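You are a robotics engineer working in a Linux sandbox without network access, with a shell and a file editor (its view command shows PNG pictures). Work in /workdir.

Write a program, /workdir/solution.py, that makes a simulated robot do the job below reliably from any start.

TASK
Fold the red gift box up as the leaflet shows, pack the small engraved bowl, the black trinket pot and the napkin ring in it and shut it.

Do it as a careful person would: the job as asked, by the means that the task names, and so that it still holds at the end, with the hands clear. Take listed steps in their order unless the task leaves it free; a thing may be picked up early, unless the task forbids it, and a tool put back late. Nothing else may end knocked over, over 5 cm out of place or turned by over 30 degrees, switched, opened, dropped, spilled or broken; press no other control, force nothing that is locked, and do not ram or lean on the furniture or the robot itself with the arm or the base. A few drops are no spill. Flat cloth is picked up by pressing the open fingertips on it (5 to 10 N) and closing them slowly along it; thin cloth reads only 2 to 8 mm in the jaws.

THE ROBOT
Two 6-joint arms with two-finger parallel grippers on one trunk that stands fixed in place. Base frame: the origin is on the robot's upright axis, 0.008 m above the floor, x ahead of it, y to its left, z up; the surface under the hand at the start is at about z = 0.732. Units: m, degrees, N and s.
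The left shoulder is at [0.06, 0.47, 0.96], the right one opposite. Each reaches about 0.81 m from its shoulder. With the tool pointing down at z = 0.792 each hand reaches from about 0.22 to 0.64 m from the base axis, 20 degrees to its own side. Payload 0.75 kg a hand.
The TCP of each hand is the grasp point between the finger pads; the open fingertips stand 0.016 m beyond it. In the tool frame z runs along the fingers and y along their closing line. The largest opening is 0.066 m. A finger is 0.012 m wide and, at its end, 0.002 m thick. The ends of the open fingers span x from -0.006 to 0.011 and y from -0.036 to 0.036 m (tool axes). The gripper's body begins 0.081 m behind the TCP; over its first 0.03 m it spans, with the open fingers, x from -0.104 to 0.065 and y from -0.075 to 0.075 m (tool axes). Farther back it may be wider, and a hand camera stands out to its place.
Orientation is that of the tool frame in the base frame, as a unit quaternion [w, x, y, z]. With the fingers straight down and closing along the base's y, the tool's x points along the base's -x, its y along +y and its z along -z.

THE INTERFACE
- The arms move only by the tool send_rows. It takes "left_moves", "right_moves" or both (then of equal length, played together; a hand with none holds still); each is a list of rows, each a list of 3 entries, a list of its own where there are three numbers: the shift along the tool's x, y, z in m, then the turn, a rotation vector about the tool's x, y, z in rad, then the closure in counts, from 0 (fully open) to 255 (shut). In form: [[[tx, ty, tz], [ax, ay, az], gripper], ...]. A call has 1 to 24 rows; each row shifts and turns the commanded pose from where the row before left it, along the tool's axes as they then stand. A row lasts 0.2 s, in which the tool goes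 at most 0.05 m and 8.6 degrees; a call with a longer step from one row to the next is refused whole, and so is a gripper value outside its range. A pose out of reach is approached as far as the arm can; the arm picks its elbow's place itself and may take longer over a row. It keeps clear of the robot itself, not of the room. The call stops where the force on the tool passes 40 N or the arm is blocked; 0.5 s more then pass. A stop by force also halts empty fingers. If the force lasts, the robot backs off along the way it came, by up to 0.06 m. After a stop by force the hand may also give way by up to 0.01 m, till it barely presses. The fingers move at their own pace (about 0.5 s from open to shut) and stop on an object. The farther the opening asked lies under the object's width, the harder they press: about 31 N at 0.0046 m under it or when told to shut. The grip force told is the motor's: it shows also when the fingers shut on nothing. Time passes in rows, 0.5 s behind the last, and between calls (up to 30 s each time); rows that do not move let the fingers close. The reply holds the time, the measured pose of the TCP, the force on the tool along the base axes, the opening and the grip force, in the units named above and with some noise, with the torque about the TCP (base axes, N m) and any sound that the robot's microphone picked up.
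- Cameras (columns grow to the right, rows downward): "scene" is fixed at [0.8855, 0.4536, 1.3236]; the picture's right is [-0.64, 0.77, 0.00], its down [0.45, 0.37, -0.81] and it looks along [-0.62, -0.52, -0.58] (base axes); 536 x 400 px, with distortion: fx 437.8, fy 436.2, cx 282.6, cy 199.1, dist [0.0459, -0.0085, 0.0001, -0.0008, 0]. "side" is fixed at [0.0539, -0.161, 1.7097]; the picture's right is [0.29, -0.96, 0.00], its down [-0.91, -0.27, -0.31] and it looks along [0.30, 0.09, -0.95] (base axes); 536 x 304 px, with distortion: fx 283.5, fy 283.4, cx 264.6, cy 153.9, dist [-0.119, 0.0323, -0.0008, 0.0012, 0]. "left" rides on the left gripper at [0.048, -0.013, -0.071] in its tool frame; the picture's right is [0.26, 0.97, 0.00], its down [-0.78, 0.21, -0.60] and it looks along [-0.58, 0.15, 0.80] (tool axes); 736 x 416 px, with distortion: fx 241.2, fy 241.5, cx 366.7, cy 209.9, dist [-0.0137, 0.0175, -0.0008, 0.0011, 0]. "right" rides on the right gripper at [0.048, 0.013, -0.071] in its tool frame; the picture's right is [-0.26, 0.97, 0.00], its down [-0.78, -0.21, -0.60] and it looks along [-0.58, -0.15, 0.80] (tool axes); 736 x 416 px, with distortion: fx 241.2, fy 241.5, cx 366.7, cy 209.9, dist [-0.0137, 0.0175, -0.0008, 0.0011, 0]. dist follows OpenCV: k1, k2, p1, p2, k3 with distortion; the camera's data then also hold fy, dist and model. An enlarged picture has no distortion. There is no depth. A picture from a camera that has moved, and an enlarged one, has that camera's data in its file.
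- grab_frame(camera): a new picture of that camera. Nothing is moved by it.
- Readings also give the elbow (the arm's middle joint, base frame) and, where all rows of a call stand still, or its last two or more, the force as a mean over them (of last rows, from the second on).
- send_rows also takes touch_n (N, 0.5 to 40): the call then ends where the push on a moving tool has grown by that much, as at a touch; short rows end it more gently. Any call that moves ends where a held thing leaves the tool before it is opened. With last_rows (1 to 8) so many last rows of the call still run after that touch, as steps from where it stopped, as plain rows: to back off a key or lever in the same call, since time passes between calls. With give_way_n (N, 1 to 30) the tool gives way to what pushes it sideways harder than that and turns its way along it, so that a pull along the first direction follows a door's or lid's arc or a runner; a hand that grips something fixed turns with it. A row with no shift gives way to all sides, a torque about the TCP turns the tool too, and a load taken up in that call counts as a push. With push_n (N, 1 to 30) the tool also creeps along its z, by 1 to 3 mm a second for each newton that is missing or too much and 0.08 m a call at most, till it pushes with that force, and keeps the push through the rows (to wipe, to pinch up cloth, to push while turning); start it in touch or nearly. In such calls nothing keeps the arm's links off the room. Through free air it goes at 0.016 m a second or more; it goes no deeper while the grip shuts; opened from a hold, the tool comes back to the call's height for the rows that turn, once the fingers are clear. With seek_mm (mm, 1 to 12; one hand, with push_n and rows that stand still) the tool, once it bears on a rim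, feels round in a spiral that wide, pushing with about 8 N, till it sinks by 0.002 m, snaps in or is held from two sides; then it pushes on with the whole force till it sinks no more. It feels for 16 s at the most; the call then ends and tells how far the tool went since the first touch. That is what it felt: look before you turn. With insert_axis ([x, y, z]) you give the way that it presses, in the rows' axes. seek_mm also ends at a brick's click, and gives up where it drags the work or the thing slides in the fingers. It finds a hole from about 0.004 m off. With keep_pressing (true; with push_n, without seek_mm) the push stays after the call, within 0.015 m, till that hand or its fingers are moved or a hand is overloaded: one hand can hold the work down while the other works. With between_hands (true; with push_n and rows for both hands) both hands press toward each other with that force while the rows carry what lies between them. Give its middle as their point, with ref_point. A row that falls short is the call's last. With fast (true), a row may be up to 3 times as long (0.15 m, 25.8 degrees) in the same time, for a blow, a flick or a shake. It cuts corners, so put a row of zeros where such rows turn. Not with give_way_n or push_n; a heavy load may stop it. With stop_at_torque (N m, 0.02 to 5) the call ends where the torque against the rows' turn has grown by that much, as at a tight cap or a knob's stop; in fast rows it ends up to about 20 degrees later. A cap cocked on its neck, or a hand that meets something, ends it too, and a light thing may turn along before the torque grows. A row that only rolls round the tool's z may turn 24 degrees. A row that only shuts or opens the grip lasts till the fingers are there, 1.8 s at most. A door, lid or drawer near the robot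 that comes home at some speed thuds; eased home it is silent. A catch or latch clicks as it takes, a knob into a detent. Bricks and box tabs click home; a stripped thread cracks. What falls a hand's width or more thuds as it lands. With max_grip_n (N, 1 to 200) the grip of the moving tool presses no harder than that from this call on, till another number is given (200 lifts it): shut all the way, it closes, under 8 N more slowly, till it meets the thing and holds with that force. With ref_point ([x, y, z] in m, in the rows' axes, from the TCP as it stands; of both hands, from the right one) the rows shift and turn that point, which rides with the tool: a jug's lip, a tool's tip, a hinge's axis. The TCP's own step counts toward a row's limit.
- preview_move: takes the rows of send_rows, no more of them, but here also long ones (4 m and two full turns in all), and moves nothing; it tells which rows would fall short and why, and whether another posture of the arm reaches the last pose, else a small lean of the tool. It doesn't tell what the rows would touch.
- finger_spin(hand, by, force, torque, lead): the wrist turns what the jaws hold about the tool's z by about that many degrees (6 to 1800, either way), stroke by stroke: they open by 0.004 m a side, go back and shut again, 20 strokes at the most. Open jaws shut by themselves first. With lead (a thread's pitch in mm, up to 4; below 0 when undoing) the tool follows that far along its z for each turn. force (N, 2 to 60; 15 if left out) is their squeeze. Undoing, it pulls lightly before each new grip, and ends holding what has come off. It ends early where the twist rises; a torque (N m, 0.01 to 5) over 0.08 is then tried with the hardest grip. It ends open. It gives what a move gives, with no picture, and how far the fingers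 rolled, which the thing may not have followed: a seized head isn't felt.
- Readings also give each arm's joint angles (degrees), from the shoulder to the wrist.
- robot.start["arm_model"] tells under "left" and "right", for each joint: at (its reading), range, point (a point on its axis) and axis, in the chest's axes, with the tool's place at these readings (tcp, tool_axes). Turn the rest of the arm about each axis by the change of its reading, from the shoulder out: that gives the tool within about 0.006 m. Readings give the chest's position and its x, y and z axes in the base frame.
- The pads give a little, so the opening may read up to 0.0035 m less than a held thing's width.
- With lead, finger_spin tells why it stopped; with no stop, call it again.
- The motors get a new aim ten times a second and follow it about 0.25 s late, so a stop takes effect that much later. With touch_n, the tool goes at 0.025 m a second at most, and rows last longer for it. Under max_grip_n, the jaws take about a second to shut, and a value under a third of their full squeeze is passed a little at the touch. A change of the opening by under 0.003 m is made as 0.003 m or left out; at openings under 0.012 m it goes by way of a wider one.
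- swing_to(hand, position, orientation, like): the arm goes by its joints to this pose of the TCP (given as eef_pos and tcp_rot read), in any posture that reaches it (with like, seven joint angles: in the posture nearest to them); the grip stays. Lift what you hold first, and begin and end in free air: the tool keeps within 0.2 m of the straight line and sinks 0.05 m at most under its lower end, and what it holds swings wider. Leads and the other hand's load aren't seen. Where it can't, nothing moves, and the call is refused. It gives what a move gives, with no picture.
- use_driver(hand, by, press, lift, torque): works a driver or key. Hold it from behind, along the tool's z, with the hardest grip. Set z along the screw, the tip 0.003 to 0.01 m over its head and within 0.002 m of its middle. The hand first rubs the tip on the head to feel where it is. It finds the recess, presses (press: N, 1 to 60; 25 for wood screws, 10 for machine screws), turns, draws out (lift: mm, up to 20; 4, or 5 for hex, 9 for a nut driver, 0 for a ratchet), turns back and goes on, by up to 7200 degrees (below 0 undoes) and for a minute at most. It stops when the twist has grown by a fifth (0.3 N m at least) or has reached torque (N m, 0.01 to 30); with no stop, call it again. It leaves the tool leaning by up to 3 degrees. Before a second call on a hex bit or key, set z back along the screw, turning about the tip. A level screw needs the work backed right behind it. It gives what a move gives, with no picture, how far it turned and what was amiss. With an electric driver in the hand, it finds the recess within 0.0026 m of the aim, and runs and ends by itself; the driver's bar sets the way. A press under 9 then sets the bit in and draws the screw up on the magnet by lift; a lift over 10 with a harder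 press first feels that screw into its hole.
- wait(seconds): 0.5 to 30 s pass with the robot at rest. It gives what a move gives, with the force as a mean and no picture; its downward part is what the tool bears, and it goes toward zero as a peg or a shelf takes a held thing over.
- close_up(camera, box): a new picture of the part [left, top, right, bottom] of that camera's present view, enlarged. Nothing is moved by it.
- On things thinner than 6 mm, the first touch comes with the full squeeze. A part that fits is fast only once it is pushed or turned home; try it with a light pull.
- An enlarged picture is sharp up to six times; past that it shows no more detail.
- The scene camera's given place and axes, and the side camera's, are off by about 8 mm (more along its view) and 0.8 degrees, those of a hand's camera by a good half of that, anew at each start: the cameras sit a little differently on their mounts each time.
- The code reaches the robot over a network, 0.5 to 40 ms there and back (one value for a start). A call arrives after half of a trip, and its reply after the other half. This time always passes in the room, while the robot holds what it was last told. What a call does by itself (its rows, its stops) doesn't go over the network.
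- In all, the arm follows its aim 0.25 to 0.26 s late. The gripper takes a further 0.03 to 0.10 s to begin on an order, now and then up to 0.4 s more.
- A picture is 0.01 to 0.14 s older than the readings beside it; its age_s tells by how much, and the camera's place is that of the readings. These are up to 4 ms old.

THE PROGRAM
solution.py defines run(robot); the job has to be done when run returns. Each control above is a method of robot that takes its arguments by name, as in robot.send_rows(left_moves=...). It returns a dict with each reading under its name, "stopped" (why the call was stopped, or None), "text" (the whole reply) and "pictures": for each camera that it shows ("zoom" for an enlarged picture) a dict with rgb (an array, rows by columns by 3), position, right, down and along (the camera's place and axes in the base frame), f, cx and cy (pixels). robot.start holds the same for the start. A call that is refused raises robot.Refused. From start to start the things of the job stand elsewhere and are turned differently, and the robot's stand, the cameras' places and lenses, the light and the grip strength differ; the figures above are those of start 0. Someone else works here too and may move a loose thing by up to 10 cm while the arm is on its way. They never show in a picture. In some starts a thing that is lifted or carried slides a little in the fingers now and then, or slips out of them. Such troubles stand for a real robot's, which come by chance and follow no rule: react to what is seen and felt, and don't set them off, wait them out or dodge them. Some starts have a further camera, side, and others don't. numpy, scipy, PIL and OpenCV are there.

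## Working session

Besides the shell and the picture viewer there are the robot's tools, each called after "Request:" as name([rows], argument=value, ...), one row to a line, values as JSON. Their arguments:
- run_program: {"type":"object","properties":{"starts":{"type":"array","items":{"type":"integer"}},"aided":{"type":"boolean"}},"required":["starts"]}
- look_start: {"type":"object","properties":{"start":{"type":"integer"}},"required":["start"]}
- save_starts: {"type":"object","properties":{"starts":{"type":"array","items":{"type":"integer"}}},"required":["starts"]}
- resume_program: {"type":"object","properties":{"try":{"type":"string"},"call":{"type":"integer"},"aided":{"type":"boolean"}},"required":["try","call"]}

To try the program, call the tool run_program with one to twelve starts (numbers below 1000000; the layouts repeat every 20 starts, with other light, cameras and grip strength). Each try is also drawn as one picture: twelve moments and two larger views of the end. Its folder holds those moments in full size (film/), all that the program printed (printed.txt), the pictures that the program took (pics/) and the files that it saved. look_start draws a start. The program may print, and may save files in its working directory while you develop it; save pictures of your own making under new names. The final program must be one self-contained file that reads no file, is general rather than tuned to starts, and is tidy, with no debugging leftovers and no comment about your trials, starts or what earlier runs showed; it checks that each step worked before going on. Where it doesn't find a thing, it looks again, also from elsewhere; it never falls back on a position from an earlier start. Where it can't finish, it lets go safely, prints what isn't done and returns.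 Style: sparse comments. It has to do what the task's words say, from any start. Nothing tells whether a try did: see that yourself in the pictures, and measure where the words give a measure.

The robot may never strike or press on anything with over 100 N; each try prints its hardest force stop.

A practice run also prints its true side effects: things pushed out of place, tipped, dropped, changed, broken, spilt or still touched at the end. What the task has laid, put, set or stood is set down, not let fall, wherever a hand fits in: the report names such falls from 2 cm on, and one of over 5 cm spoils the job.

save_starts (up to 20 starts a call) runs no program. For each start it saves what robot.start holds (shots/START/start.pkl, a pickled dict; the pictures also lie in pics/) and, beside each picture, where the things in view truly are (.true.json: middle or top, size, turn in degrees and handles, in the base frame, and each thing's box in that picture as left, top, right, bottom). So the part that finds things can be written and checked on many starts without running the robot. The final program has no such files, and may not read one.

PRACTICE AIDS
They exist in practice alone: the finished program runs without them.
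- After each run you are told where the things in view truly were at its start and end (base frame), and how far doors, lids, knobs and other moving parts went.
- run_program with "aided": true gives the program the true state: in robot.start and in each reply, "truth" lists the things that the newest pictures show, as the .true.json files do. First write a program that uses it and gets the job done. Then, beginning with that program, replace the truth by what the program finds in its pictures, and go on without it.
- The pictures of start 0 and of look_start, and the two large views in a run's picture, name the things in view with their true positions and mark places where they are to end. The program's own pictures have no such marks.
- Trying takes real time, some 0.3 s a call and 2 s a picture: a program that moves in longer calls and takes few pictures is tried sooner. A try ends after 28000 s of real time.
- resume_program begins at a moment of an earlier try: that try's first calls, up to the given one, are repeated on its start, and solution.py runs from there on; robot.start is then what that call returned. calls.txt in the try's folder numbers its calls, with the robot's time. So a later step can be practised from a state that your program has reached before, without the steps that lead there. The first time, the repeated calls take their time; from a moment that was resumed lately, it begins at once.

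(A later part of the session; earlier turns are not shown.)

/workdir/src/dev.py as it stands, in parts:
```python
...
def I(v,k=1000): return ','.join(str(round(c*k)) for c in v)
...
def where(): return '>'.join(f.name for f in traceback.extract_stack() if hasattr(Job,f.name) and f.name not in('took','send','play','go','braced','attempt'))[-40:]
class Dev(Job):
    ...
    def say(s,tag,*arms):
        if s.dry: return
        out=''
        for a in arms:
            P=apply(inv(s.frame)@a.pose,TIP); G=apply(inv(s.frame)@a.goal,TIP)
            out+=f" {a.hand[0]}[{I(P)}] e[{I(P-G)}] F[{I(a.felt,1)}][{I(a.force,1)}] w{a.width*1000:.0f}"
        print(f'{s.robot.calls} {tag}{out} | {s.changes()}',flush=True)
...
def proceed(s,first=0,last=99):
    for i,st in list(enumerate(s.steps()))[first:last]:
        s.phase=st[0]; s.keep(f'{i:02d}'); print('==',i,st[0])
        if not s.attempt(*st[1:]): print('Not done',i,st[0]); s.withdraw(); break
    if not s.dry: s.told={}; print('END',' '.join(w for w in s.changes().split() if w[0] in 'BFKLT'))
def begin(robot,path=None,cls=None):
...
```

Request:
run_program(starts=[720,721,722,723,724,725,726,727,728,729])

```text
start 720: the program ran to its end; ended at 1421 s after 692 calls; force stops 0; side effects: none; picture: runs/123_start720/film.png
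truly, at the start (base frame, m): red gift box middle [0.295, 0.002, 0.733], turned -30.0 degrees; small engraved bowl middle [0.301, -0.364, 0.745], turned 70.0 degrees; red gift box inside top [0.295, 0.003, 0.735], turned -30.0 degrees; black trinket pot middle [0.313, -0.259, 0.744], turned -58.0 degrees; napkin ring middle [0.485, -0.27, 0.744], turned -1.0 degrees; red gift box front wall middle [0.238, -0.096, 0.733], turned to -0.0 degrees (shut 90.0, open 0.0); red gift box back wall middle [0.351, 0.1, 0.733], turned to -0.0 degrees (shut 90.0, open 0.0); red gift box left side middle [0.188, 0.063, 0.733], turned to 0.0 degrees (shut 90.0, open 0.0); red gift box right side middle [0.401, -0.06, 0.733], turned to 0.0 degrees (shut 90.0, open 0.0); red gift box wall top middle [0.223, -0.122, 0.733], turned to -0.0 degrees (shut 90.0, open 0.0); red gift box right front ear middle [0.345, -0.157, 0.733], turned to -0.0 degrees (shut 90.0, open 0.0); red gift box left front ear middle [0.132, -0.034, 0.733], turned to -0.0 degrees (shut 90.0, open 0.0); red gift box left back ear middle [0.244, 0.161, 0.733], turned to 0.0 degrees (shut 90.0, open 0.0); red gift box right back ear middle [0.457, 0.038, 0.733], turned to 0.0 degrees (shut 90.0, open 0.0); red gift box inner wall middle [0.208, -0.148, 0.733], turned to -0.0 degrees (shut 90.0, open 0.0); red gift box lid middle [0.405, 0.193, 0.733], turned to 0.0 degrees (shut 90.0, open 0.0)
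truly, at the end (base frame, m): red gift box middle [0.377, -0.112, 0.733], turned -1.0 degrees; small engraved bowl middle [0.385, -0.149, 0.748], turned 75.0 degrees; black trinket pot middle [0.437, -0.091, 0.747], turned -43.0 degrees; napkin ring middle [0.331, -0.091, 0.747], turned -31.0 degrees; red gift box wall top middle [0.375, -0.196, 0.786], turned to 92.3 degrees (shut 90.0, open 0.0); red gift box front wall middle [0.375, -0.199, 0.76], turned to 89.5 degrees (shut 90.0, open 0.0); red gift box inner wall middle [0.375, -0.192, 0.76], turned to 86.9 degrees (shut 90.0, open 0.0); red gift box lid flap middle [0.375, -0.187, 0.758], turned to 85.2 degrees (shut 90.0, open 0.0); red gift box right front ear middle [0.443, -0.197, 0.76], turned to 89.6 degrees (shut 90.0, open 0.0); red gift box left side middle [0.28, -0.11, 0.76], turned to 89.6 degrees (shut 90.0, open 0.0); red gift box lid middle [0.377, -0.105, 0.783], turned to 94.5 degrees (shut 90.0, open 0.0); red gift box left lid wing middle [0.285, -0.106, 0.762], turned to 90.0 degrees (shut 90.0, open 0.0); red gift box right lid wing middle [0.468, -0.11, 0.762], turned to 93.9 degrees (shut 90.0, open 0.0); red gift box right side middle [0.474, -0.114, 0.76], turned to 89.6 degrees (shut 90.0, open 0.0); red gift box left back ear middle [0.312, -0.027, 0.76], turned to 89.5 degrees (shut 90.0, open 0.0); red gift box back wall middle [0.379, -0.025, 0.76], turned to 87.8 degrees (shut 90.0, open 0.0)
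truly, parts that move: red gift box front wall turns from 90 (shut) to 0 (open) degrees: -0 at the start, -0 to 90.5 on the way, 89.5 at the end; red gift box back wall turns from 90 (shut) to 0 (open) degrees: -0 at the start, -0.9 to 90.6 on the way, 87.8 at the end; red gift box left side turns from 90 (shut) to 0 (open) degrees: 0 at the start, 0 to 146.3 on the way, 89.6 at the end; red gift box right side turns from 90 (shut) to 0 (open) degrees: 0 at the start, 0 to 146.2 on the way, 89.6 at the end; red gift box wall top turns from 90 (shut) to 0 (open) degrees: -0 at the start, -1.2 to 102.3 on the way, 92.3 at the end; red gift box right front ear turns from 90 (shut) to 0 (open) degrees: -0 at the start, -27.6 to 148.9 on the way, 89.6 at the end; red gift box left front ear turns from 90 (shut) to 0 (open) degrees: -0 at the start, -27.9 to 145.5 on the way, 89.6 at the end; red gift box left back ear turns from 90 (shut) to 0 (open) degrees: 0 at the start, -27.9 to 146.4 on the way, 89.5 at the end
Trouble: a thing isn't where it was

start 721: the program ran to its end; ended at 1419 s after 684 calls; force stops 0; side effects: none; picture: runs/123_start721/film.png
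truly, at the start (base frame, m): red gift box middle [0.401, 0.247, 0.734], turned -5.0 degrees; small engraved bowl middle [0.317, -0.11, 0.745], turned -143.0 degrees; red gift box inside top [0.401, 0.249, 0.736], turned -5.0 degrees; black trinket pot middle [0.453, -0.038, 0.745], turned 44.0 degrees; napkin ring middle [0.551, -0.142, 0.744], turned -174.0 degrees; red gift box inner wall middle [0.384, 0.075, 0.734], turned to -0.0 degrees (shut 90.0, open 0.0); red gift box wall top middle [0.387, 0.105, 0.734], turned to -0.0 degrees (shut 90.0, open 0.0); red gift box left front ear middle [0.268, 0.147, 0.734], turned to -0.0 degrees (shut 90.0, open 0.0); red gift box back wall middle [0.411, 0.36, 0.734], turned to -0.0 degrees (shut 90.0, open 0.0); red gift box right back ear middle [0.534, 0.347, 0.734], turned to 0.0 degrees (shut 90.0, open 0.0); red gift box front wall middle [0.39, 0.134, 0.734], turned to -0.0 degrees (shut 90.0, open 0.0); red gift box lid middle [0.422, 0.467, 0.734], turned to 0.0 degrees (shut 90.0, open 0.0); red gift box right side middle [0.523, 0.235, 0.734], turned to 0.0 degrees (shut 90.0, open 0.0); red gift box right lid wing middle [0.534, 0.46, 0.734], turned to 0.0 degrees (shut 90.0, open 0.0); red gift box left back ear middle [0.289, 0.371, 0.734], turned to 0.0 degrees (shut 90.0, open 0.0); red gift box left lid wing middle [0.31, 0.481, 0.734], turned to 0.0 degrees (shut 90.0, open 0.0)
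truly, at the end (base frame, m): red gift box middle [0.379, -0.112, 0.734], turned 1.0 degrees; small engraved bowl middle [0.378, -0.143, 0.748], turned -64.0 degrees; red gift box inside top [0.379, -0.11, 0.736], turned 1.0 degrees; black trinket pot middle [0.328, -0.084, 0.748], turned 0.0 degrees; napkin ring middle [0.427, -0.083, 0.747], turned -173.0 degrees; red gift box wall top middle [0.381, -0.195, 0.787], turned to 94.4 degrees (shut 90.0, open 0.0); red gift box front wall middle [0.381, -0.198, 0.761], turned to 89.5 degrees (shut 90.0, open 0.0); red gift box inner wall middle [0.381, -0.191, 0.761], turned to 84.8 degrees (shut 90.0, open 0.0); red gift box lid flap middle [0.381, -0.187, 0.76], turned to 85.8 degrees (shut 90.0, open 0.0); red gift box right front ear middle [0.448, -0.194, 0.761], turned to 89.6 degrees (shut 90.0, open 0.0); red gift box left side middle [0.283, -0.113, 0.761], turned to 90.0 degrees (shut 90.0, open 0.0); red gift box left lid wing middle [0.288, -0.109, 0.764], turned to 93.6 degrees (shut 90.0, open 0.0); red gift box lid middle [0.379, -0.105, 0.785], turned to 94.0 degrees (shut 90.0, open 0.0); red gift box right lid wing middle [0.469, -0.106, 0.764], turned to 95.9 degrees (shut 90.0, open 0.0); red gift box right side middle [0.476, -0.11, 0.761], turned to 89.7 degrees (shut 90.0, open 0.0); lamp arm middle [0.257, -0.678, 0.775], turned 86.0 degrees
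truly, parts that move: red gift box inner wall turns from 90 (shut) to 0 (open) degrees: -0 at the start, -0 to 110.2 on the way, 84.8 at the end; red gift box wall top turns from 90 (shut) to 0 (open) degrees: -0 at the start, -0.7 to 104.4 on the way, 94.4 at the end; red gift box left front ear turns from 90 (shut) to 0 (open) degrees: -0 at the start, -27.9 to 148.4 on the way, 89.6 at the end; red gift box back wall turns from 90 (shut) to 0 (open) degrees: -0 at the start, -0.6 to 90.5 on the way, 87.7 at the end; red gift box right back ear turns from 90 (shut) to 0 (open) degrees: 0 at the start, -25.1 to 147.5 on the way, 89.5 at the end; red gift box front wall turns from 90 (shut) to 0 (open) degrees: -0 at the start, -0 to 90.5 on the way, 89.5 at the end; red gift box lid turns from 90 (shut) to 0 (open) degrees: 0 at the start, -1.1 to 94 on the way, 94 at the end; red gift box right side turns from 90 (shut) to 0 (open) degrees: 0 at the start, 0 to 145.3 on the way, 89.7 at the end

start 722: the program ran to its end; ended at 1422 s after 701 calls; force stops 0; side effects: none; picture: runs/123_start722/film.png
truly, at the start (base frame, m): red gift box middle [0.28, 0.073, 0.733], turned 25.0 degrees; small engraved bowl middle [0.276, -0.232, 0.744], turned -70.0 degrees; red gift box inside top [0.28, 0.074, 0.735], turned 25.0 degrees; black trinket pot middle [0.346, -0.168, 0.744], turned -177.0 degrees; napkin ring middle [0.534, -0.166, 0.744], turned -121.0 degrees; red gift box right side middle [0.391, 0.126, 0.733], turned to 0.0 degrees (shut 90.0, open 0.0); red gift box front wall middle [0.329, -0.029, 0.733], turned to -0.0 degrees (shut 90.0, open 0.0); red gift box right front ear middle [0.44, 0.024, 0.733], turned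 to -0.0 degrees (shut 90.0, open 0.0); red gift box wall top middle [0.342, -0.056, 0.733], turned to -0.0 degrees (shut 90.0, open 0.0); red gift box back wall middle [0.232, 0.175, 0.733], turned to -0.0 degrees (shut 90.0, open 0.0); red gift box right back ear middle [0.343, 0.227, 0.733], turned to 0.0 degrees (shut 90.0, open 0.0); red gift box inner wall middle [0.354, -0.083, 0.733], turned to -0.0 degrees (shut 90.0, open 0.0); red gift box left side middle [0.169, 0.02, 0.733], turned to 0.0 degrees (shut 90.0, open 0.0); red gift box left front ear middle [0.218, -0.082, 0.733], turned to -0.0 degrees (shut 90.0, open 0.0); red gift box left back ear middle [0.121, 0.122, 0.733], turned to 0.0 degrees (shut 90.0, open 0.0); red gift box lid middle [0.185, 0.273, 0.733], turned to -0.0 degrees (shut 90.0, open 0.0)
truly, at the end (base frame, m): red gift box middle [0.378, -0.112, 0.733], turned 0.0 degrees; small engraved bowl middle [0.389, -0.147, 0.747], turned -84.0 degrees; red gift box inside top [0.378, -0.11, 0.735], turned 0.0 degrees; black trinket pot middle [0.331, -0.087, 0.747], turned 111.0 degrees; napkin ring middle [0.426, -0.085, 0.747], turned -107.0 degrees; red gift box wall top middle [0.377, -0.195, 0.786], turned to 90.9 degrees (shut 90.0, open 0.0); red gift box left front ear middle [0.31, -0.195, 0.76], turned to 89.6 degrees (shut 90.0, open 0.0); red gift box front wall middle [0.377, -0.199, 0.76], turned to 89.5 degrees (shut 90.0, open 0.0); red gift box inner wall middle [0.377, -0.192, 0.76], turned to 88.4 degrees (shut 90.0, open 0.0); red gift box lid flap middle [0.377, -0.187, 0.761], turned to 86.3 degrees (shut 90.0, open 0.0); red gift box right front ear middle [0.445, -0.196, 0.76], turned to 89.6 degrees (shut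 90.0, open 0.0); red gift box left side middle [0.281, -0.111, 0.76], turned to 90.1 degrees (shut 90.0, open 0.0); red gift box left lid wing middle [0.287, -0.107, 0.764], turned to 93.9 degrees (shut 90.0, open 0.0); red gift box lid middle [0.378, -0.105, 0.785], turned to 93.4 degrees (shut 90.0, open 0.0); red gift box right lid wing middle [0.469, -0.108, 0.764], turned to 92.2 degrees (shut 90.0, open 0.0); red gift box right side middle [0.474, -0.113, 0.76], turned to 89.6 degrees (shut 90.0, open 0.0)
truly, parts that move: red gift box right side turns from 90 (shut) to 0 (open) degrees: 0 at the start, 0 to 145.4 on the way, 89.6 at the end; red gift box front wall turns from 90 (shut) to 0 (open) degrees: -0 at the start, -0 to 90.5 on the way, 89.5 at the end; red gift box right front ear turns from 90 (shut) to 0 (open) degrees: -0 at the start, -25.4 to 151.5 on the way, 89.6 at the end; red gift box wall top turns from 90 (shut) to 0 (open) degrees: -0 at the start, -0.2 to 97.4 on the way, 90.9 at the end; red gift box back wall turns from 90 (shut) to 0 (open) degrees: -0 at the start, -0.7 to 90.5 on the way, 87.7 at the end; red gift box right back ear turns from 90 (shut) to 0 (open) degrees: 0 at the start, -25.4 to 148.7 on the way, 89.5 at the end; red gift box inner wall turns from 90 (shut) to 0 (open) degrees: -0 at the start, -0 to 111.5 on the way, 88.4 at the end; red gift box left side turns from 90 (shut) to 0 (open) degrees: 0 at the start, 0 to 146.8 on the way, 90.1 at the end
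Trouble: stopped in row 7 (right hand): the held thing left the tool; the commanded pose is now the measured one

start 723: the program ran to its end; ended at 1384 s after 668 calls; force stops 0; side effects: none; picture: runs/123_start723/film.png
truly, at the start (base frame, m): red gift box middle [0.365, 0.044, 0.741], turned 23.0 degrees; small engraved bowl middle [0.287, -0.183, 0.751], turned -107.0 degrees; red gift box inside top [0.364, 0.046, 0.742], turned 23.0 degrees; black trinket pot middle [0.549, -0.193, 0.751], turned -62.0 degrees; napkin ring middle [0.323, -0.278, 0.751], turned -165.0 degrees; red gift box back wall middle [0.321, 0.149, 0.741], turned to -0.0 degrees (shut 90.0, open 0.0); red gift box left side middle [0.251, -0.003, 0.741], turned to 0.0 degrees (shut 90.0, open 0.0); red gift box front wall middle [0.409, -0.06, 0.741], turned to -0.0 degrees (shut 90.0, open 0.0); red gift box right side middle [0.478, 0.092, 0.741], turned to 0.0 degrees (shut 90.0, open 0.0); red gift box left back ear middle [0.208, 0.1, 0.741], turned to 0.0 degrees (shut 90.0, open 0.0); red gift box wall top middle [0.42, -0.088, 0.741], turned to -0.0 degrees (shut 90.0, open 0.0); red gift box right back ear middle [0.434, 0.196, 0.741], turned to 0.0 degrees (shut 90.0, open 0.0); red gift box left front ear middle [0.295, -0.107, 0.741], turned to -0.0 degrees (shut 90.0, open 0.0); red gift box right front ear middle [0.522, -0.012, 0.741], turned to -0.0 degrees (shut 90.0, open 0.0); red gift box inner wall middle [0.432, -0.115, 0.741], turned to -0.0 degrees (shut 90.0, open 0.0); red gift box lid middle [0.279, 0.248, 0.741], turned to -0.0 degrees (shut 90.0, open 0.0)
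truly, at the end (base frame, m): red gift box middle [0.387, -0.106, 0.741], turned 0.0 degrees; small engraved bowl middle [0.389, -0.135, 0.754], turned -11.0 degrees; red gift box inside top [0.387, -0.104, 0.742], turned 0.0 degrees; black trinket pot middle [0.339, -0.078, 0.754], turned -108.0 degrees; napkin ring middle [0.438, -0.08, 0.754], turned 165.0 degrees; red gift box wall top middle [0.387, -0.189, 0.794], turned to 92.9 degrees (shut 90.0, open 0.0); red gift box left front ear middle [0.319, -0.189, 0.767], turned to 89.6 degrees (shut 90.0, open 0.0); red gift box front wall middle [0.387, -0.193, 0.768], turned to 89.5 degrees (shut 90.0, open 0.0); red gift box lid flap middle [0.387, -0.181, 0.774], turned to 87.9 degrees (shut 90.0, open 0.0); red gift box inner wall middle [0.387, -0.185, 0.767], turned to 86.4 degrees (shut 90.0, open 0.0); red gift box right front ear middle [0.454, -0.189, 0.768], turned to 89.6 degrees (shut 90.0, open 0.0); red gift box left lid wing middle [0.296, -0.102, 0.774], turned to 94.6 degrees (shut 90.0, open 0.0); red gift box left side middle [0.29, -0.106, 0.768], turned to 90.1 degrees (shut 90.0, open 0.0); red gift box lid middle [0.387, -0.099, 0.795], turned to 91.8 degrees (shut 90.0, open 0.0); red gift box right lid wing middle [0.478, -0.102, 0.774], turned to 93.3 degrees (shut 90.0, open 0.0); red gift box right side middle [0.483, -0.106, 0.768], turned to 89.6 degrees (shut 90.0, open 0.0)
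truly, parts that move: red gift box back wall turns from 90 (shut) to 0 (open) degrees: -0 at the start, -0.8 to 90.5 on the way, 87.6 at the end; red gift box left side turns from 90 (shut) to 0 (open) degrees: 0 at the start, 0 to 145.9 on the way, 90.1 at the end; red gift box front wall turns from 90 (shut) to 0 (open) degrees: -0 at the start, -0.1 to 90.5 on the way, 89.5 at the end; red gift box right side turns from 90 (shut) to 0 (open) degrees: 0 at the start, 0 to 145.1 on the way, 89.6 at the end; red gift box left back ear turns from 90 (shut) to 0 (open) degrees: 0 at the start, -26.9 to 145.9 on the way, 89.5 at the end; red gift box wall top turns from 90 (shut) to 0 (open) degrees: -0 at the start, -1 to 99.9 on the way, 92.9 at the end; red gift box right back ear turns from 90 (shut) to 0 (open) degrees: 0 at the start, -24.5 to 148 on the way, 89.5 at the end; red gift box left front ear turns from 90 (shut) to 0 (open) degrees: -0 at the start, -26.9 to 147.9 on the way, 89.6 at the end

start 724: the program ran to its end; ended at 1525 s after 742 calls; force stops 1, the hardest at 40 N; side effects: none; picture: runs/123_start724/film.png
truly, at the start (base frame, m): red gift box middle [0.415, 0.158, 0.745], turned 16.0 degrees; small engraved bowl middle [0.299, -0.177, 0.756], turned -69.0 degrees; red gift box inside top [0.414, 0.16, 0.746], turned 16.0 degrees; black trinket pot middle [0.413, -0.122, 0.754], turned -136.0 degrees; napkin ring middle [0.62, -0.077, 0.755], turned -170.0 degrees; red gift box back wall middle [0.384, 0.267, 0.745], turned to -0.0 degrees (shut 90.0, open 0.0); red gift box left back ear middle [0.265, 0.232, 0.745], turned to 0.0 degrees (shut 90.0, open 0.0); red gift box left side middle [0.296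, 0.124, 0.745], turned to 0.0 degrees (shut 90.0, open 0.0); red gift box left front ear middle [0.327, 0.016, 0.745], turned to -0.0 degrees (shut 90.0, open 0.0); red gift box inner wall middle [0.462, -0.008, 0.745], turned to -0.0 degrees (shut 90.0, open 0.0); red gift box lid middle [0.354, 0.371, 0.745], turned to 0.0 degrees (shut 90.0, open 0.0); red gift box right back ear middle [0.502, 0.3, 0.745], turned to 0.0 degrees (shut 90.0, open 0.0); red gift box wall top middle [0.454, 0.02, 0.745], turned to -0.0 degrees (shut 90.0, open 0.0); red gift box right side middle [0.533, 0.192, 0.745], turned to 0.0 degrees (shut 90.0, open 0.0); red gift box front wall middle [0.446, 0.049, 0.745], turned to -0.0 degrees (shut 90.0, open 0.0); red gift box left lid wing middle [0.245, 0.343, 0.745], turned to 0.0 degrees (shut 90.0, open 0.0)
truly, at the end (base frame, m): red gift box middle [0.375, -0.11, 0.745], turned -1.0 degrees; small engraved bowl middle [0.378, -0.141, 0.759], turned 24.0 degrees; red gift box inside top [0.375, -0.108, 0.746], turned -1.0 degrees; black trinket pot middle [0.328, -0.083, 0.757], turned 165.0 degrees; napkin ring middle [0.428, -0.085, 0.758], turned -125.0 degrees; red gift box wall top middle [0.374, -0.193, 0.798], turned to 89.0 degrees (shut 90.0, open 0.0); red gift box left front ear middle [0.307, -0.193, 0.772], turned to 89.6 degrees (shut 90.0, open 0.0); red gift box front wall middle [0.374, -0.197, 0.772], turned to 89.5 degrees (shut 90.0, open 0.0); red gift box inner wall middle [0.374, -0.19, 0.772], turned to 90.2 degrees (shut 90.0, open 0.0); red gift box lid flap middle [0.374, -0.185, 0.769], turned to 85.6 degrees (shut 90.0, open 0.0); red gift box right front ear middle [0.442, -0.194, 0.772], turned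 to 89.6 degrees (shut 90.0, open 0.0); red gift box left side middle [0.278, -0.109, 0.772], turned to 89.6 degrees (shut 90.0, open 0.0); red gift box left lid wing middle [0.284, -0.105, 0.774], turned to 93.4 degrees (shut 90.0, open 0.0); red gift box lid middle [0.375, -0.103, 0.795], turned to 94.2 degrees (shut 90.0, open 0.0); red gift box right lid wing middle [0.466, -0.107, 0.774], turned to 93.0 degrees (shut 90.0, open 0.0); red gift box right side middle [0.472, -0.111, 0.772], turned to 89.6 degrees (shut 90.0, open 0.0)
truly, parts that move: red gift box back wall turns from 90 (shut) to 0 (open) degrees: -0 at the start, -0.8 to 90.5 on the way, 88.1 at the end; red gift box left back ear turns from 90 (shut) to 0 (open) degrees: 0 at the start, -22.9 to 153.4 on the way, 89.5 at the end; red gift box left side turns from 90 (shut) to 0 (open) degrees: 0 at the start, 0 to 144.5 on the way, 89.6 at the end; red gift box left front ear turns from 90 (shut) to 0 (open) degrees: -0 at the start, -22.9 to 142.7 on the way, 89.6 at the end; red gift box inner wall turns from 90 (shut) to 0 (open) degrees: -0 at the start, -0 to 111.6 on the way, 90.2 at the end; red gift box lid turns from 90 (shut) to 0 (open) degrees: 0 at the start, -0.9 to 94.2 on the way, 94.2 at the end; red gift box right back ear turns from 90 (shut) to 0 (open) degrees: 0 at the start, -25.9 to 157.6 on the way, 90 at the end; red gift box wall top turns from 90 (shut) to 0 (open) degrees: -0 at the start, -1.9 to 100.9 on the way, 89 at the end
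Trouble: stopped in row 7 (left hand): the force on the tool passed its limit at 40 N (the readings are from after the stop); the commanded pose is now the measured one
Trouble: the box isn't where it was
Trouble: a thing isn't where it was

start 725: the program ran to its end; ended at 1399 s after 685 calls; force stops 0; side effects: none; picture: runs/123_start725/film.png
truly, at the start (base frame, m): red gift box middle [0.385, 0.131, 0.737], turned 20.0 degrees; small engraved bowl middle [0.328, -0.196, 0.748], turned -96.0 degrees; red gift box inside top [0.384, 0.133, 0.739], turned 20.0 degrees; black trinket pot middle [0.518, -0.184, 0.747], turned -34.0 degrees; napkin ring middle [0.526, -0.094, 0.749], turned 7.0 degrees; red gift box front wall middle [0.424, 0.025, 0.737], turned to -0.0 degrees (shut 90.0, open 0.0); red gift box right side middle [0.5, 0.173, 0.737], turned to 0.0 degrees (shut 90.0, open 0.0); red gift box wall top middle [0.434, -0.003, 0.737], turned to -0.0 degrees (shut 90.0, open 0.0); red gift box back wall middle [0.346, 0.237, 0.737], turned to -0.0 degrees (shut 90.0, open 0.0); red gift box left side middle [0.269, 0.089, 0.737], turned to 0.0 degrees (shut 90.0, open 0.0); red gift box right front ear middle [0.539, 0.068, 0.737], turned to -0.0 degrees (shut 90.0, open 0.0); red gift box inner wall middle [0.444, -0.031, 0.737], turned to -0.0 degrees (shut 90.0, open 0.0); red gift box left front ear middle [0.308, -0.017, 0.737], turned to -0.0 degrees (shut 90.0, open 0.0); red gift box right back ear middle [0.462, 0.279, 0.737], turned to 0.0 degrees (shut 90.0, open 0.0); red gift box left back ear middle [0.231, 0.194, 0.737], turned to 0.0 degrees (shut 90.0, open 0.0); red gift box lid middle [0.309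, 0.339, 0.737], turned to 0.0 degrees (shut 90.0, open 0.0)
truly, at the end (base frame, m): red gift box middle [0.382, -0.105, 0.737], turned 0.0 degrees; small engraved bowl middle [0.387, -0.135, 0.751], turned 4.0 degrees; red gift box inside top [0.382, -0.103, 0.739], turned 0.0 degrees; napkin ring middle [0.332, -0.076, 0.752], turned -38.0 degrees; red gift box wall top middle [0.382, -0.189, 0.79], turned to 90.7 degrees (shut 90.0, open 0.0); red gift box left front ear middle [0.314, -0.188, 0.764], turned to 89.6 degrees (shut 90.0, open 0.0); red gift box front wall middle [0.382, -0.192, 0.764], turned to 89.5 degrees (shut 90.0, open 0.0); red gift box inner wall middle [0.382, -0.185, 0.764], turned to 88.6 degrees (shut 90.0, open 0.0); red gift box lid flap middle [0.382, -0.18, 0.762], turned to 85.2 degrees (shut 90.0, open 0.0); red gift box right front ear middle [0.449, -0.189, 0.764], turned to 89.6 degrees (shut 90.0, open 0.0); red gift box left side middle [0.286, -0.104, 0.764], turned to 89.9 degrees (shut 90.0, open 0.0); red gift box left lid wing middle [0.291, -0.1, 0.766], turned to 93.3 degrees (shut 90.0, open 0.0); red gift box lid middle [0.382, -0.098, 0.787], turned to 94.5 degrees (shut 90.0, open 0.0); red gift box right lid wing middle [0.472, -0.101, 0.766], turned to 94.7 degrees (shut 90.0, open 0.0); red gift box right side middle [0.479, -0.106, 0.764], turned to 89.7 degrees (shut 90.0, open 0.0); red gift box left back ear middle [0.315, -0.021, 0.764], turned to 89.5 degrees (shut 90.0, open 0.0)
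truly, parts that move: red gift box front wall turns from 90 (shut) to 0 (open) degrees: -0 at the start, -0.1 to 90.5 on the way, 89.5 at the end; red gift box right side turns from 90 (shut) to 0 (open) degrees: 0 at the start, 0 to 146.8 on the way, 89.7 at the end; red gift box wall top turns from 90 (shut) to 0 (open) degrees: -0 at the start, -0.5 to 108.3 on the way, 90.7 at the end; red gift box back wall turns from 90 (shut) to 0 (open) degrees: -0 at the start, -1.3 to 90.5 on the way, 87.8 at the end; red gift box left side turns from 90 (shut) to 0 (open) degrees: 0 at the start, 0 to 145.9 on the way, 89.9 at the end; red gift box right front ear turns from 90 (shut) to 0 (open) degrees: -0 at the start, -27.9 to 150 on the way, 89.6 at the end; red gift box inner wall turns from 90 (shut) to 0 (open) degrees: -0 at the start, -0 to 110.8 on the way, 88.6 at the end; red gift box left front ear turns from 90 (shut) to 0 (open) degrees: -0 at the start, -26.8 to 146.2 on the way, 89.6 at the end

start 726: the program ran to its end; ended at 1392 s after 671 calls; force stops 1, the hardest at 40 N; side effects: none; picture: runs/123_start726/film.png
truly, at the start (base frame, m): red gift box middle [0.381, 0.123, 0.739], turned -1.0 degrees; small engraved bowl middle [0.375, -0.149, 0.75], turned -117.0 degrees; red gift box inside top [0.381, 0.125, 0.741], turned -1.0 degrees; black trinket pot middle [0.471, -0.169, 0.749], turned 127.0 degrees; napkin ring middle [0.579, -0.065, 0.75], turned -116.0 degrees; red gift box left side middle [0.257, 0.125, 0.739], turned to 0.0 degrees (shut 90.0, open 0.0); red gift box front wall middle [0.379, 0.01, 0.739], turned to -0.0 degrees (shut 90.0, open 0.0); red gift box back wall middle [0.382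, 0.237, 0.739], turned to -0.0 degrees (shut 90.0, open 0.0); red gift box left front ear middle [0.256, 0.012, 0.739], turned to -0.0 degrees (shut 90.0, open 0.0); red gift box left back ear middle [0.259, 0.237, 0.739], turned to 0.0 degrees (shut 90.0, open 0.0); red gift box wall top middle [0.379, -0.02, 0.739], turned to -0.0 degrees (shut 90.0, open 0.0); red gift box inner wall middle [0.379, -0.049, 0.739], turned to -0.0 degrees (shut 90.0, open 0.0); red gift box right side middle [0.504, 0.122, 0.739], turned to 0.0 degrees (shut 90.0, open 0.0); red gift box right front ear middle [0.502, 0.01, 0.739], turned to -0.0 degrees (shut 90.0, open 0.0); red gift box right back ear middle [0.505, 0.235, 0.739], turned to 0.0 degrees (shut 90.0, open 0.0); red gift box lid middle [0.383, 0.345, 0.739], turned to 0.0 degrees (shut 90.0, open 0.0)
truly, at the end (base frame, m): red gift box middle [0.382, -0.098, 0.739], turned 0.0 degrees; small engraved bowl middle [0.388, -0.135, 0.753], turned -27.0 degrees; red gift box inside top [0.382, -0.096, 0.741], turned 0.0 degrees; black trinket pot middle [0.336, -0.077, 0.752], turned 128.0 degrees; napkin ring middle [0.433, -0.078, 0.753], turned -100.0 degrees; red gift box wall top middle [0.383, -0.181, 0.792], turned to 88.8 degrees (shut 90.0, open 0.0); red gift box left front ear middle [0.316, -0.182, 0.766], turned to 89.6 degrees (shut 90.0, open 0.0); red gift box front wall middle [0.383, -0.185, 0.766], turned to 89.5 degrees (shut 90.0, open 0.0); red gift box inner wall middle [0.383, -0.178, 0.766], turned to 90.4 degrees (shut 90.0, open 0.0); red gift box lid flap middle [0.383, -0.173, 0.769], turned to 87.0 degrees (shut 90.0, open 0.0); red gift box right front ear middle [0.45, -0.181, 0.766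], turned to 89.6 degrees (shut 90.0, open 0.0); red gift box left lid wing middle [0.291, -0.095, 0.771], turned to 92.2 degrees (shut 90.0, open 0.0); red gift box left side middle [0.286, -0.099, 0.766], turned to 90.1 degrees (shut 90.0, open 0.0); red gift box lid middle [0.382, -0.091, 0.792], turned to 92.8 degrees (shut 90.0, open 0.0); red gift box right lid wing middle [0.473, -0.094, 0.771], turned to 93.2 degrees (shut 90.0, open 0.0); red gift box right side middle [0.479, -0.097, 0.766], turned to 89.6 degrees (shut 90.0, open 0.0)
truly, parts that move: red gift box left side turns from 90 (shut) to 0 (open) degrees: 0 at the start, 0 to 146.5 on the way, 90.1 at the end; red gift box front wall turns from 90 (shut) to 0 (open) degrees: -0 at the start, -0 to 90.5 on the way, 89.5 at the end; red gift box back wall turns from 90 (shut) to 0 (open) degrees: -0 at the start, -1.7 to 90.5 on the way, 87.6 at the end; red gift box left front ear turns from 90 (shut) to 0 (open) degrees: -0 at the start, -27.9 to 146.6 on the way, 89.6 at the end; red gift box left back ear turns from 90 (shut) to 0 (open) degrees: 0 at the start, -27.9 to 146.2 on the way, 89.5 at the end; red gift box wall top turns from 90 (shut) to 0 (open) degrees: -0 at the start, -0 to 100.8 on the way, 88.8 at the end; red gift box inner wall turns from 90 (shut) to 0 (open) degrees: -0 at the start, -0 to 106.6 on the way, 90.4 at the end; red gift box right side turns from 90 (shut) to 0 (open) degrees: 0 at the start, 0 to 145.1 on the way, 89.6 at the end
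Trouble: a pose was out of reach

start 727: the program ran to its end; ended at 1468 s after 708 calls; force stops 1, the hardest at 40 N; side effects: none; picture: runs/123_start727/film.png
truly, at the start (base frame, m): red gift box middle [0.428, 0.134, 0.751], turned 0.0 degrees; small engraved bowl middle [0.379, -0.136, 0.761], turned -74.0 degrees; red gift box inside top [0.428, 0.136, 0.752], turned 0.0 degrees; black trinket pot middle [0.472, -0.155, 0.761], turned -124.0 degrees; napkin ring middle [0.607, -0.096, 0.761], turned -65.0 degrees; red gift box back wall middle [0.427, 0.247, 0.751], turned to -0.0 degrees (shut 90.0, open 0.0); red gift box left back ear middle [0.304, 0.246, 0.751], turned to 0.0 degrees (shut 90.0, open 0.0); red gift box left side middle [0.305, 0.133, 0.751], turned to 0.0 degrees (shut 90.0, open 0.0); red gift box lid middle [0.426, 0.355, 0.751], turned to 0.0 degrees (shut 90.0, open 0.0); red gift box left lid wing middle [0.314, 0.358, 0.751], turned to 0.0 degrees (shut 90.0, open 0.0); red gift box front wall middle [0.429, 0.021, 0.751], turned to -0.0 degrees (shut 90.0, open 0.0); red gift box left front ear middle [0.306, 0.021, 0.751], turned to -0.0 degrees (shut 90.0, open 0.0); red gift box right back ear middle [0.55, 0.248, 0.751], turned to 0.0 degrees (shut 90.0, open 0.0); red gift box right side middle [0.551, 0.135, 0.751], turned to 0.0 degrees (shut 90.0, open 0.0); red gift box wall top middle [0.429, -0.009, 0.751], turned to -0.0 degrees (shut 90.0, open 0.0); red gift box inner wall middle [0.429, -0.038, 0.751], turned to -0.0 degrees (shut 90.0, open 0.0)
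truly, at the end (base frame, m): red gift box middle [0.386, -0.103, 0.751], turned -1.0 degrees; small engraved bowl middle [0.392, -0.133, 0.764], turned 16.0 degrees; red gift box inside top [0.386, -0.101, 0.752], turned -1.0 degrees; black trinket pot middle [0.342, -0.076, 0.764], turned -123.0 degrees; napkin ring middle [0.441, -0.075, 0.764], turned 174.0 degrees; red gift box wall top middle [0.385, -0.186, 0.804], turned to 89.0 degrees (shut 90.0, open 0.0); red gift box left front ear middle [0.317, -0.185, 0.778], turned to 89.6 degrees (shut 90.0, open 0.0); red gift box front wall middle [0.384, -0.189, 0.777], turned to 89.5 degrees (shut 90.0, open 0.0); red gift box inner wall middle [0.385, -0.182, 0.778], turned to 90.2 degrees (shut 90.0, open 0.0); red gift box lid flap middle [0.385, -0.178, 0.775], turned to 86.3 degrees (shut 90.0, open 0.0); red gift box right front ear middle [0.452, -0.187, 0.777], turned to 89.6 degrees (shut 90.0, open 0.0); red gift box left side middle [0.289, -0.101, 0.777], turned to 89.6 degrees (shut 90.0, open 0.0); red gift box left lid wing middle [0.295, -0.098, 0.78], turned to 95.0 degrees (shut 90.0, open 0.0); red gift box lid middle [0.386, -0.096, 0.801], turned to 93.6 degrees (shut 90.0, open 0.0); red gift box right lid wing middle [0.476, -0.1, 0.78], turned to 95.5 degrees (shut 90.0, open 0.0); red gift box right side middle [0.482, -0.104, 0.777], turned to 89.6 degrees (shut 90.0, open 0.0)
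truly, parts that move: red gift box back wall turns from 90 (shut) to 0 (open) degrees: -0 at the start, -1.4 to 90.5 on the way, 88.7 at the end; red gift box left back ear turns from 90 (shut) to 0 (open) degrees: 0 at the start, -27.9 to 146 on the way, 89.5 at the end; red gift box left side turns from 90 (shut) to 0 (open) degrees: 0 at the start, 0 to 146.6 on the way, 89.6 at the end; red gift box lid turns from 90 (shut) to 0 (open) degrees: 0 at the start, -0.9 to 93.6 on the way, 93.6 at the end; red gift box left lid wing turns from 90 (shut) to 0 (open) degrees: 0 at the start, 0 to 162.4 on the way, 95 at the end; red gift box front wall turns from 90 (shut) to 0 (open) degrees: -0 at the start, -0 to 90.5 on the way, 89.5 at the end; red gift box left front ear turns from 90 (shut) to 0 (open) degrees: -0 at the start, -27.9 to 147.1 on the way, 89.6 at the end; red gift box right back ear turns from 90 (shut) to 0 (open) degrees: 0 at the start, -27.2 to 148.4 on the way, 90.7 at the end
Trouble: a pose was out of reach
Trouble: a thing isn't where it was

start 728: the program ran to its end; ended at 1441 s after 708 calls; force stops 0; side effects: none; picture: runs/123_start728/film.png
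truly, at the start (base frame, m): red gift box middle [0.409, 0.106, 0.747], turned 15.0 degrees; small engraved bowl middle [0.288, -0.184, 0.757], turned -111.0 degrees; red gift box inside top [0.409, 0.108, 0.748], turned 15.0 degrees; black trinket pot middle [0.497, -0.21, 0.756], turned 119.0 degrees; napkin ring middle [0.376, -0.235, 0.758], turned -27.0 degrees; red gift box left side middle [0.29, 0.075, 0.747], turned to 0.0 degrees (shut 90.0, open 0.0); red gift box left back ear middle [0.262, 0.184, 0.747], turned to 0.0 degrees (shut 90.0, open 0.0); red gift box back wall middle [0.381, 0.216, 0.747], turned to -0.0 degrees (shut 90.0, open 0.0); red gift box left front ear middle [0.319, -0.034, 0.747], turned to -0.0 degrees (shut 90.0, open 0.0); red gift box front wall middle [0.438, -0.003, 0.747], turned to -0.0 degrees (shut 90.0, open 0.0); red gift box wall top middle [0.445, -0.032, 0.747], turned to -0.0 degrees (shut 90.0, open 0.0); red gift box right side middle [0.529, 0.137, 0.747], turned to 0.0 degrees (shut 90.0, open 0.0); red gift box inner wall middle [0.453, -0.061, 0.747], turned to -0.0 degrees (shut 90.0, open 0.0); red gift box left lid wing middle [0.244, 0.295, 0.747], turned to 0.0 degrees (shut 90.0, open 0.0); red gift box lid middle [0.354, 0.32, 0.747], turned to 0.0 degrees (shut 90.0, open 0.0); red gift box right back ear middle [0.5, 0.246, 0.747], turned to 0.0 degrees (shut 90.0, open 0.0)
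truly, at the end (base frame, m): red gift box middle [0.382, -0.107, 0.747], turned -1.0 degrees; small engraved bowl middle [0.378, -0.134, 0.76], turned 157.0 degrees; red gift box inside top [0.382, -0.105, 0.748], turned -1.0 degrees; black trinket pot middle [0.335, -0.082, 0.759], turned 74.0 degrees; napkin ring middle [0.43, -0.082, 0.761], turned -57.0 degrees; red gift box wall top middle [0.38, -0.19, 0.8], turned to 89.9 degrees (shut 90.0, open 0.0); red gift box left front ear middle [0.313, -0.189, 0.773], turned to 89.6 degrees (shut 90.0, open 0.0); red gift box front wall middle [0.38, -0.194, 0.773], turned to 89.5 degrees (shut 90.0, open 0.0); red gift box lid flap middle [0.381, -0.182, 0.778], turned to 87.5 degrees (shut 90.0, open 0.0); red gift box inner wall middle [0.381, -0.186, 0.774], turned to 89.3 degrees (shut 90.0, open 0.0); red gift box right front ear middle [0.448, -0.191, 0.774], turned to 89.6 degrees (shut 90.0, open 0.0); red gift box left lid wing middle [0.29, -0.102, 0.78], turned to 91.0 degrees (shut 90.0, open 0.0); red gift box left side middle [0.285, -0.105, 0.773], turned to 89.9 degrees (shut 90.0, open 0.0); red gift box lid middle [0.382, -0.1, 0.8], turned to 92.1 degrees (shut 90.0, open 0.0); red gift box right lid wing middle [0.472, -0.105, 0.78], turned to 96.2 degrees (shut 90.0, open 0.0); red gift box right side middle [0.478, -0.108, 0.773], turned to 89.6 degrees (shut 90.0, open 0.0)
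truly, parts that move: red gift box left side turns from 90 (shut) to 0 (open) degrees: 0 at the start, 0 to 146.2 on the way, 89.9 at the end; red gift box left back ear turns from 90 (shut) to 0 (open) degrees: 0 at the start, -27.7 to 148.9 on the way, 89.5 at the end; red gift box back wall turns from 90 (shut) to 0 (open) degrees: -0 at the start, -0.9 to 90.5 on the way, 87.6 at the end; red gift box left front ear turns from 90 (shut) to 0 (open) degrees: -0 at the start, -27.8 to 147.2 on the way, 89.6 at the end; red gift box front wall turns from 90 (shut) to 0 (open) degrees: -0 at the start, -0 to 90.5 on the way, 89.5 at the end; red gift box wall top turns from 90 (shut) to 0 (open) degrees: -0 at the start, -3.3 to 100 on the way, 89.9 at the end; red gift box right side turns from 90 (shut) to 0 (open) degrees: 0 at the start, 0 to 146.8 on the way, 89.6 at the end; red gift box inner wall turns from 90 (shut) to 0 (open) degrees: -0 at the start, -0 to 111.6 on the way, 89.3 at the end

start 729: the program ran to its end; ended at 1397 s after 681 calls; force stops 1, the hardest at 40 N; side effects: none; picture: runs/123_start729/film.png
truly, at the start (base frame, m): red gift box middle [0.425, 0.116, 0.738], turned -10.0 degrees; small engraved bowl middle [0.384, -0.183, 0.749], turned 156.0 degrees; red gift box inside top [0.425, 0.117, 0.74], turned -10.0 degrees; black trinket pot middle [0.457, -0.283, 0.749], turned -170.0 degrees; napkin ring middle [0.514, -0.188, 0.749], turned -57.0 degrees; red gift box left side middle [0.304, 0.138, 0.738], turned to 0.0 degrees (shut 90.0, open 0.0); red gift box left front ear middle [0.284, 0.027, 0.738], turned to -0.0 degrees (shut 90.0, open 0.0); red gift box front wall middle [0.405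, 0.004, 0.738], turned to -0.0 degrees (shut 90.0, open 0.0); red gift box wall top middle [0.399, -0.025, 0.738], turned to -0.0 degrees (shut 90.0, open 0.0); red gift box inner wall middle [0.394, -0.054, 0.738], turned to -0.0 degrees (shut 90.0, open 0.0); red gift box left back ear middle [0.324, 0.248, 0.738], turned to 0.0 degrees (shut 90.0, open 0.0); red gift box back wall middle [0.445, 0.227, 0.738], turned to -0.0 degrees (shut 90.0, open 0.0); red gift box right side middle [0.546, 0.093, 0.738], turned to 0.0 degrees (shut 90.0, open 0.0); red gift box right front ear middle [0.526, -0.017, 0.738], turned to -0.0 degrees (shut 90.0, open 0.0); red gift box right back ear middle [0.566, 0.204, 0.738], turned to 0.0 degrees (shut 90.0, open 0.0); red gift box left lid wing middle [0.355, 0.357, 0.738], turned to 0.0 degrees (shut 90.0, open 0.0)
truly, at the end (base frame, m): red gift box middle [0.387, -0.113, 0.738], turned -1.0 degrees; small engraved bowl middle [0.384, -0.145, 0.752], turned 141.0 degrees; red gift box inside top [0.387, -0.111, 0.74], turned -1.0 degrees; black trinket pot middle [0.336, -0.085, 0.752], turned 146.0 degrees; napkin ring middle [0.434, -0.087, 0.752], turned -42.0 degrees; red gift box wall top middle [0.386, -0.196, 0.791], turned to 93.8 degrees (shut 90.0, open 0.0); red gift box left front ear middle [0.318, -0.194, 0.765], turned to 89.6 degrees (shut 90.0, open 0.0); red gift box front wall middle [0.385, -0.199, 0.765], turned to 89.5 degrees (shut 90.0, open 0.0); red gift box inner wall middle [0.386, -0.192, 0.765], turned to 85.4 degrees (shut 90.0, open 0.0); red gift box lid flap middle [0.386, -0.188, 0.767], turned to 86.5 degrees (shut 90.0, open 0.0); red gift box right front ear middle [0.453, -0.198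, 0.765], turned to 89.6 degrees (shut 90.0, open 0.0); red gift box left side middle [0.291, -0.11, 0.765], turned to 90.0 degrees (shut 90.0, open 0.0); red gift box left lid wing middle [0.297, -0.107, 0.77], turned to 93.7 degrees (shut 90.0, open 0.0); red gift box lid middle [0.388, -0.106, 0.79], turned to 93.2 degrees (shut 90.0, open 0.0); red gift box right lid wing middle [0.478, -0.111, 0.77], turned to 93.1 degrees (shut 90.0, open 0.0); red gift box right side middle [0.484, -0.115, 0.765], turned to 89.7 degrees (shut 90.0, open 0.0)
truly, parts that move: red gift box left side turns from 90 (shut) to 0 (open) degrees: 0 at the start, 0 to 147 on the way, 90 at the end; red gift box left front ear turns from 90 (shut) to 0 (open) degrees: -0 at the start, -28.5 to 147.6 on the way, 89.6 at the end; red gift box front wall turns from 90 (shut) to 0 (open) degrees: -0 at the start, -0.1 to 90.5 on the way, 89.5 at the end; red gift box wall top turns from 90 (shut) to 0 (open) degrees: -0 at the start, -0 to 107.5 on the way, 93.8 at the end; red gift box inner wall turns from 90 (shut) to 0 (open) degrees: -0 at the start, -0 to 111.3 on the way, 85.4 at the end; red gift box left back ear turns from 90 (shut) to 0 (open) degrees: 0 at the start, -28.5 to 145.8 on the way, 89.5 at the end; red gift box back wall turns from 90 (shut) to 0 (open) degrees: -0 at the start, -1.3 to 90.5 on the way, 87.7 at the end; red gift box right side turns from 90 (shut) to 0 (open) degrees: 0 at the start, 0 to 144.6 on the way, 89.7 at the end
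```

```bash
cd /workdir; ls runs/123_start725/pics/*.png | tail -8; python3 - <<'E'
import cv2,glob,numpy as np
fs=sorted(glob.glob('runs/123_start725/pics/*.png'))
ims=[cv2.resize(cv2.imread(f),(600,340),interpolation=cv2.INTER_AREA) for f in (fs[-6],fs[-3],fs[-1],sorted(glob.glob('runs/123_start725/film/*.png'))[-1])]
cv2.imwrite('/tmp/a.png',np.vstack([np.hstack(ims[:2]),np.hstack(ims[2:])]))
E
for s in 724 726 727 729; do echo $s; awk '{d=$2-p; p=$2; if ($4=="wait") printf "%s:%.1f ", $1, d}' runs/123_start$s/calls.txt; echo; done; for s in 710 717; do awk '{d=$2-p; p=$2; if ($4=="wait") printf "%s:%.1f ", $1, d}' runs/121_start$s/calls.txt; echo; done
```

```text
runs/123_start725/pics/695_right.png
runs/123_start725/pics/707_right.png
runs/123_start725/pics/709_right.png
runs/123_start725/pics/712_right.png
runs/123_start725/pics/717_left.png
runs/123_start725/pics/719_left.png
runs/123_start725/pics/741_left.png
runs/123_start725/pics/743_left.png
724
198:7.5 241:7.5 264:6.6 268:6.5 283:6.5 287:6.5 353:7.5 364:7.5 368:7.5 402:5.5 432:6.5 436:6.6 476:7.5 526:7.5 560:7.5 584:7.5 600:7.5 730:7.6 735:10.5 
726
162:7.5 205:7.5 228:6.5 232:6.5 247:6.5 251:6.5 310:7.5 321:7.5 325:7.5 359:5.5 427:7.5 469:7.5 503:7.5 535:7.5 551:7.5 659:7.5 664:10.5 
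727
175:7.5 218:7.5 241:6.5 245:6.6 260:6.5 264:6.5 323:7.5 334:7.6 338:7.5 362:3.5 377:5.5 438:7.5 480:7.6 515:7.5 547:7.5 563:7.5 696:7.5 701:10.5 
729
173:7.5 217:7.5 240:6.5 244:6.5 259:6.5 263:6.5 322:7.5 333:7.5 337:7.5 371:5.5 448:7.5 490:7.5 524:7.5 548:7.6 564:7.5 669:7.6 674:10.5 
193:7.5 251:7.5 274:6.5 278:6.6 293:6.6 297:6.6 355:7.5 366:7.5 370:7.5 394:3.5 409:5.5 413:5.5 480:7.5 522:7.6 556:7.5 580:7.5 596:7.5 701:7.6 706:10.5 
171:7.5 215:7.5 238:6.5 242:6.5 257:6.5 261:6.5 328:7.5 339:7.5 343:7.5 367:3.5 382:5.5 386:5.5 453:7.6 503:7.5 538:7.5 570:7.5 586:7.5 693:7.5 698:10.5 
```

View /tmp/a.png

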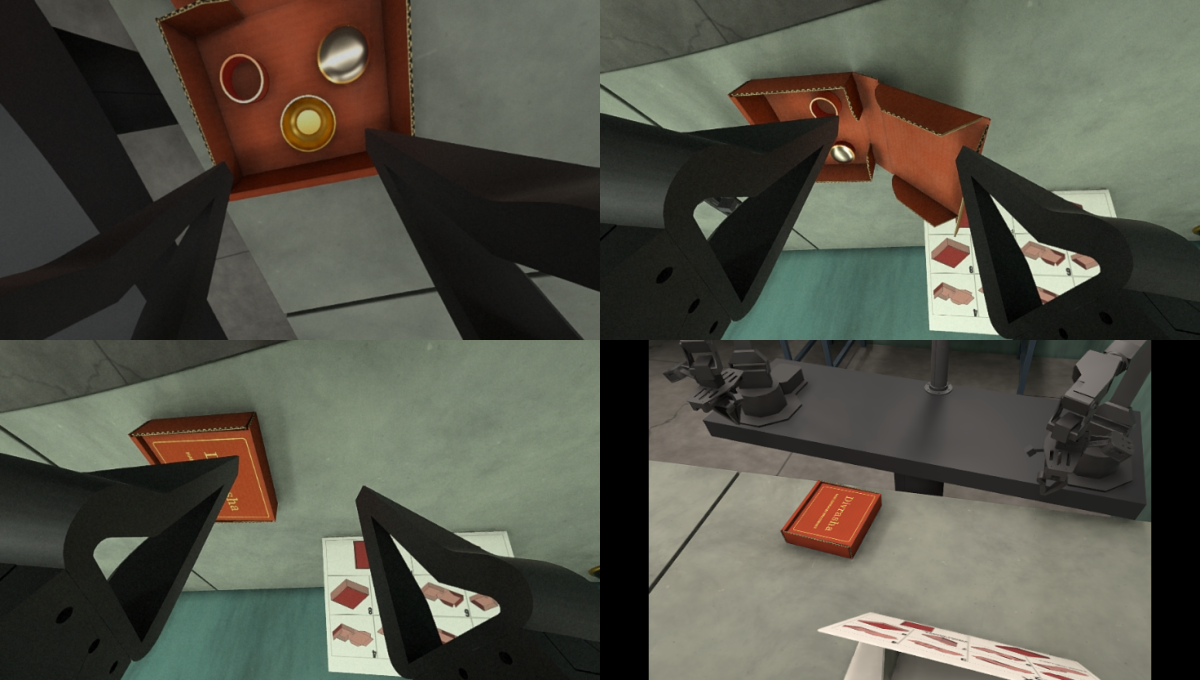

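```bash
cd /workdir && cat > src/x.py <<'E'
from dev import *  # BUILD-DROP
class D(Dev):
    def took(s,reply):
        r=super().took(reply); w=where()
        if ('seat_tabs' in w or 'shove' in w) and 'travel' not in w and not s.dry: s.say('.'+w[-14:]+f' P{I(s.left.press,1)}',s.left,s.right)
        return r
def run(robot): proceed(begin(robot,None,D),0,8)
E
./bb
```

```text
(no output)
```

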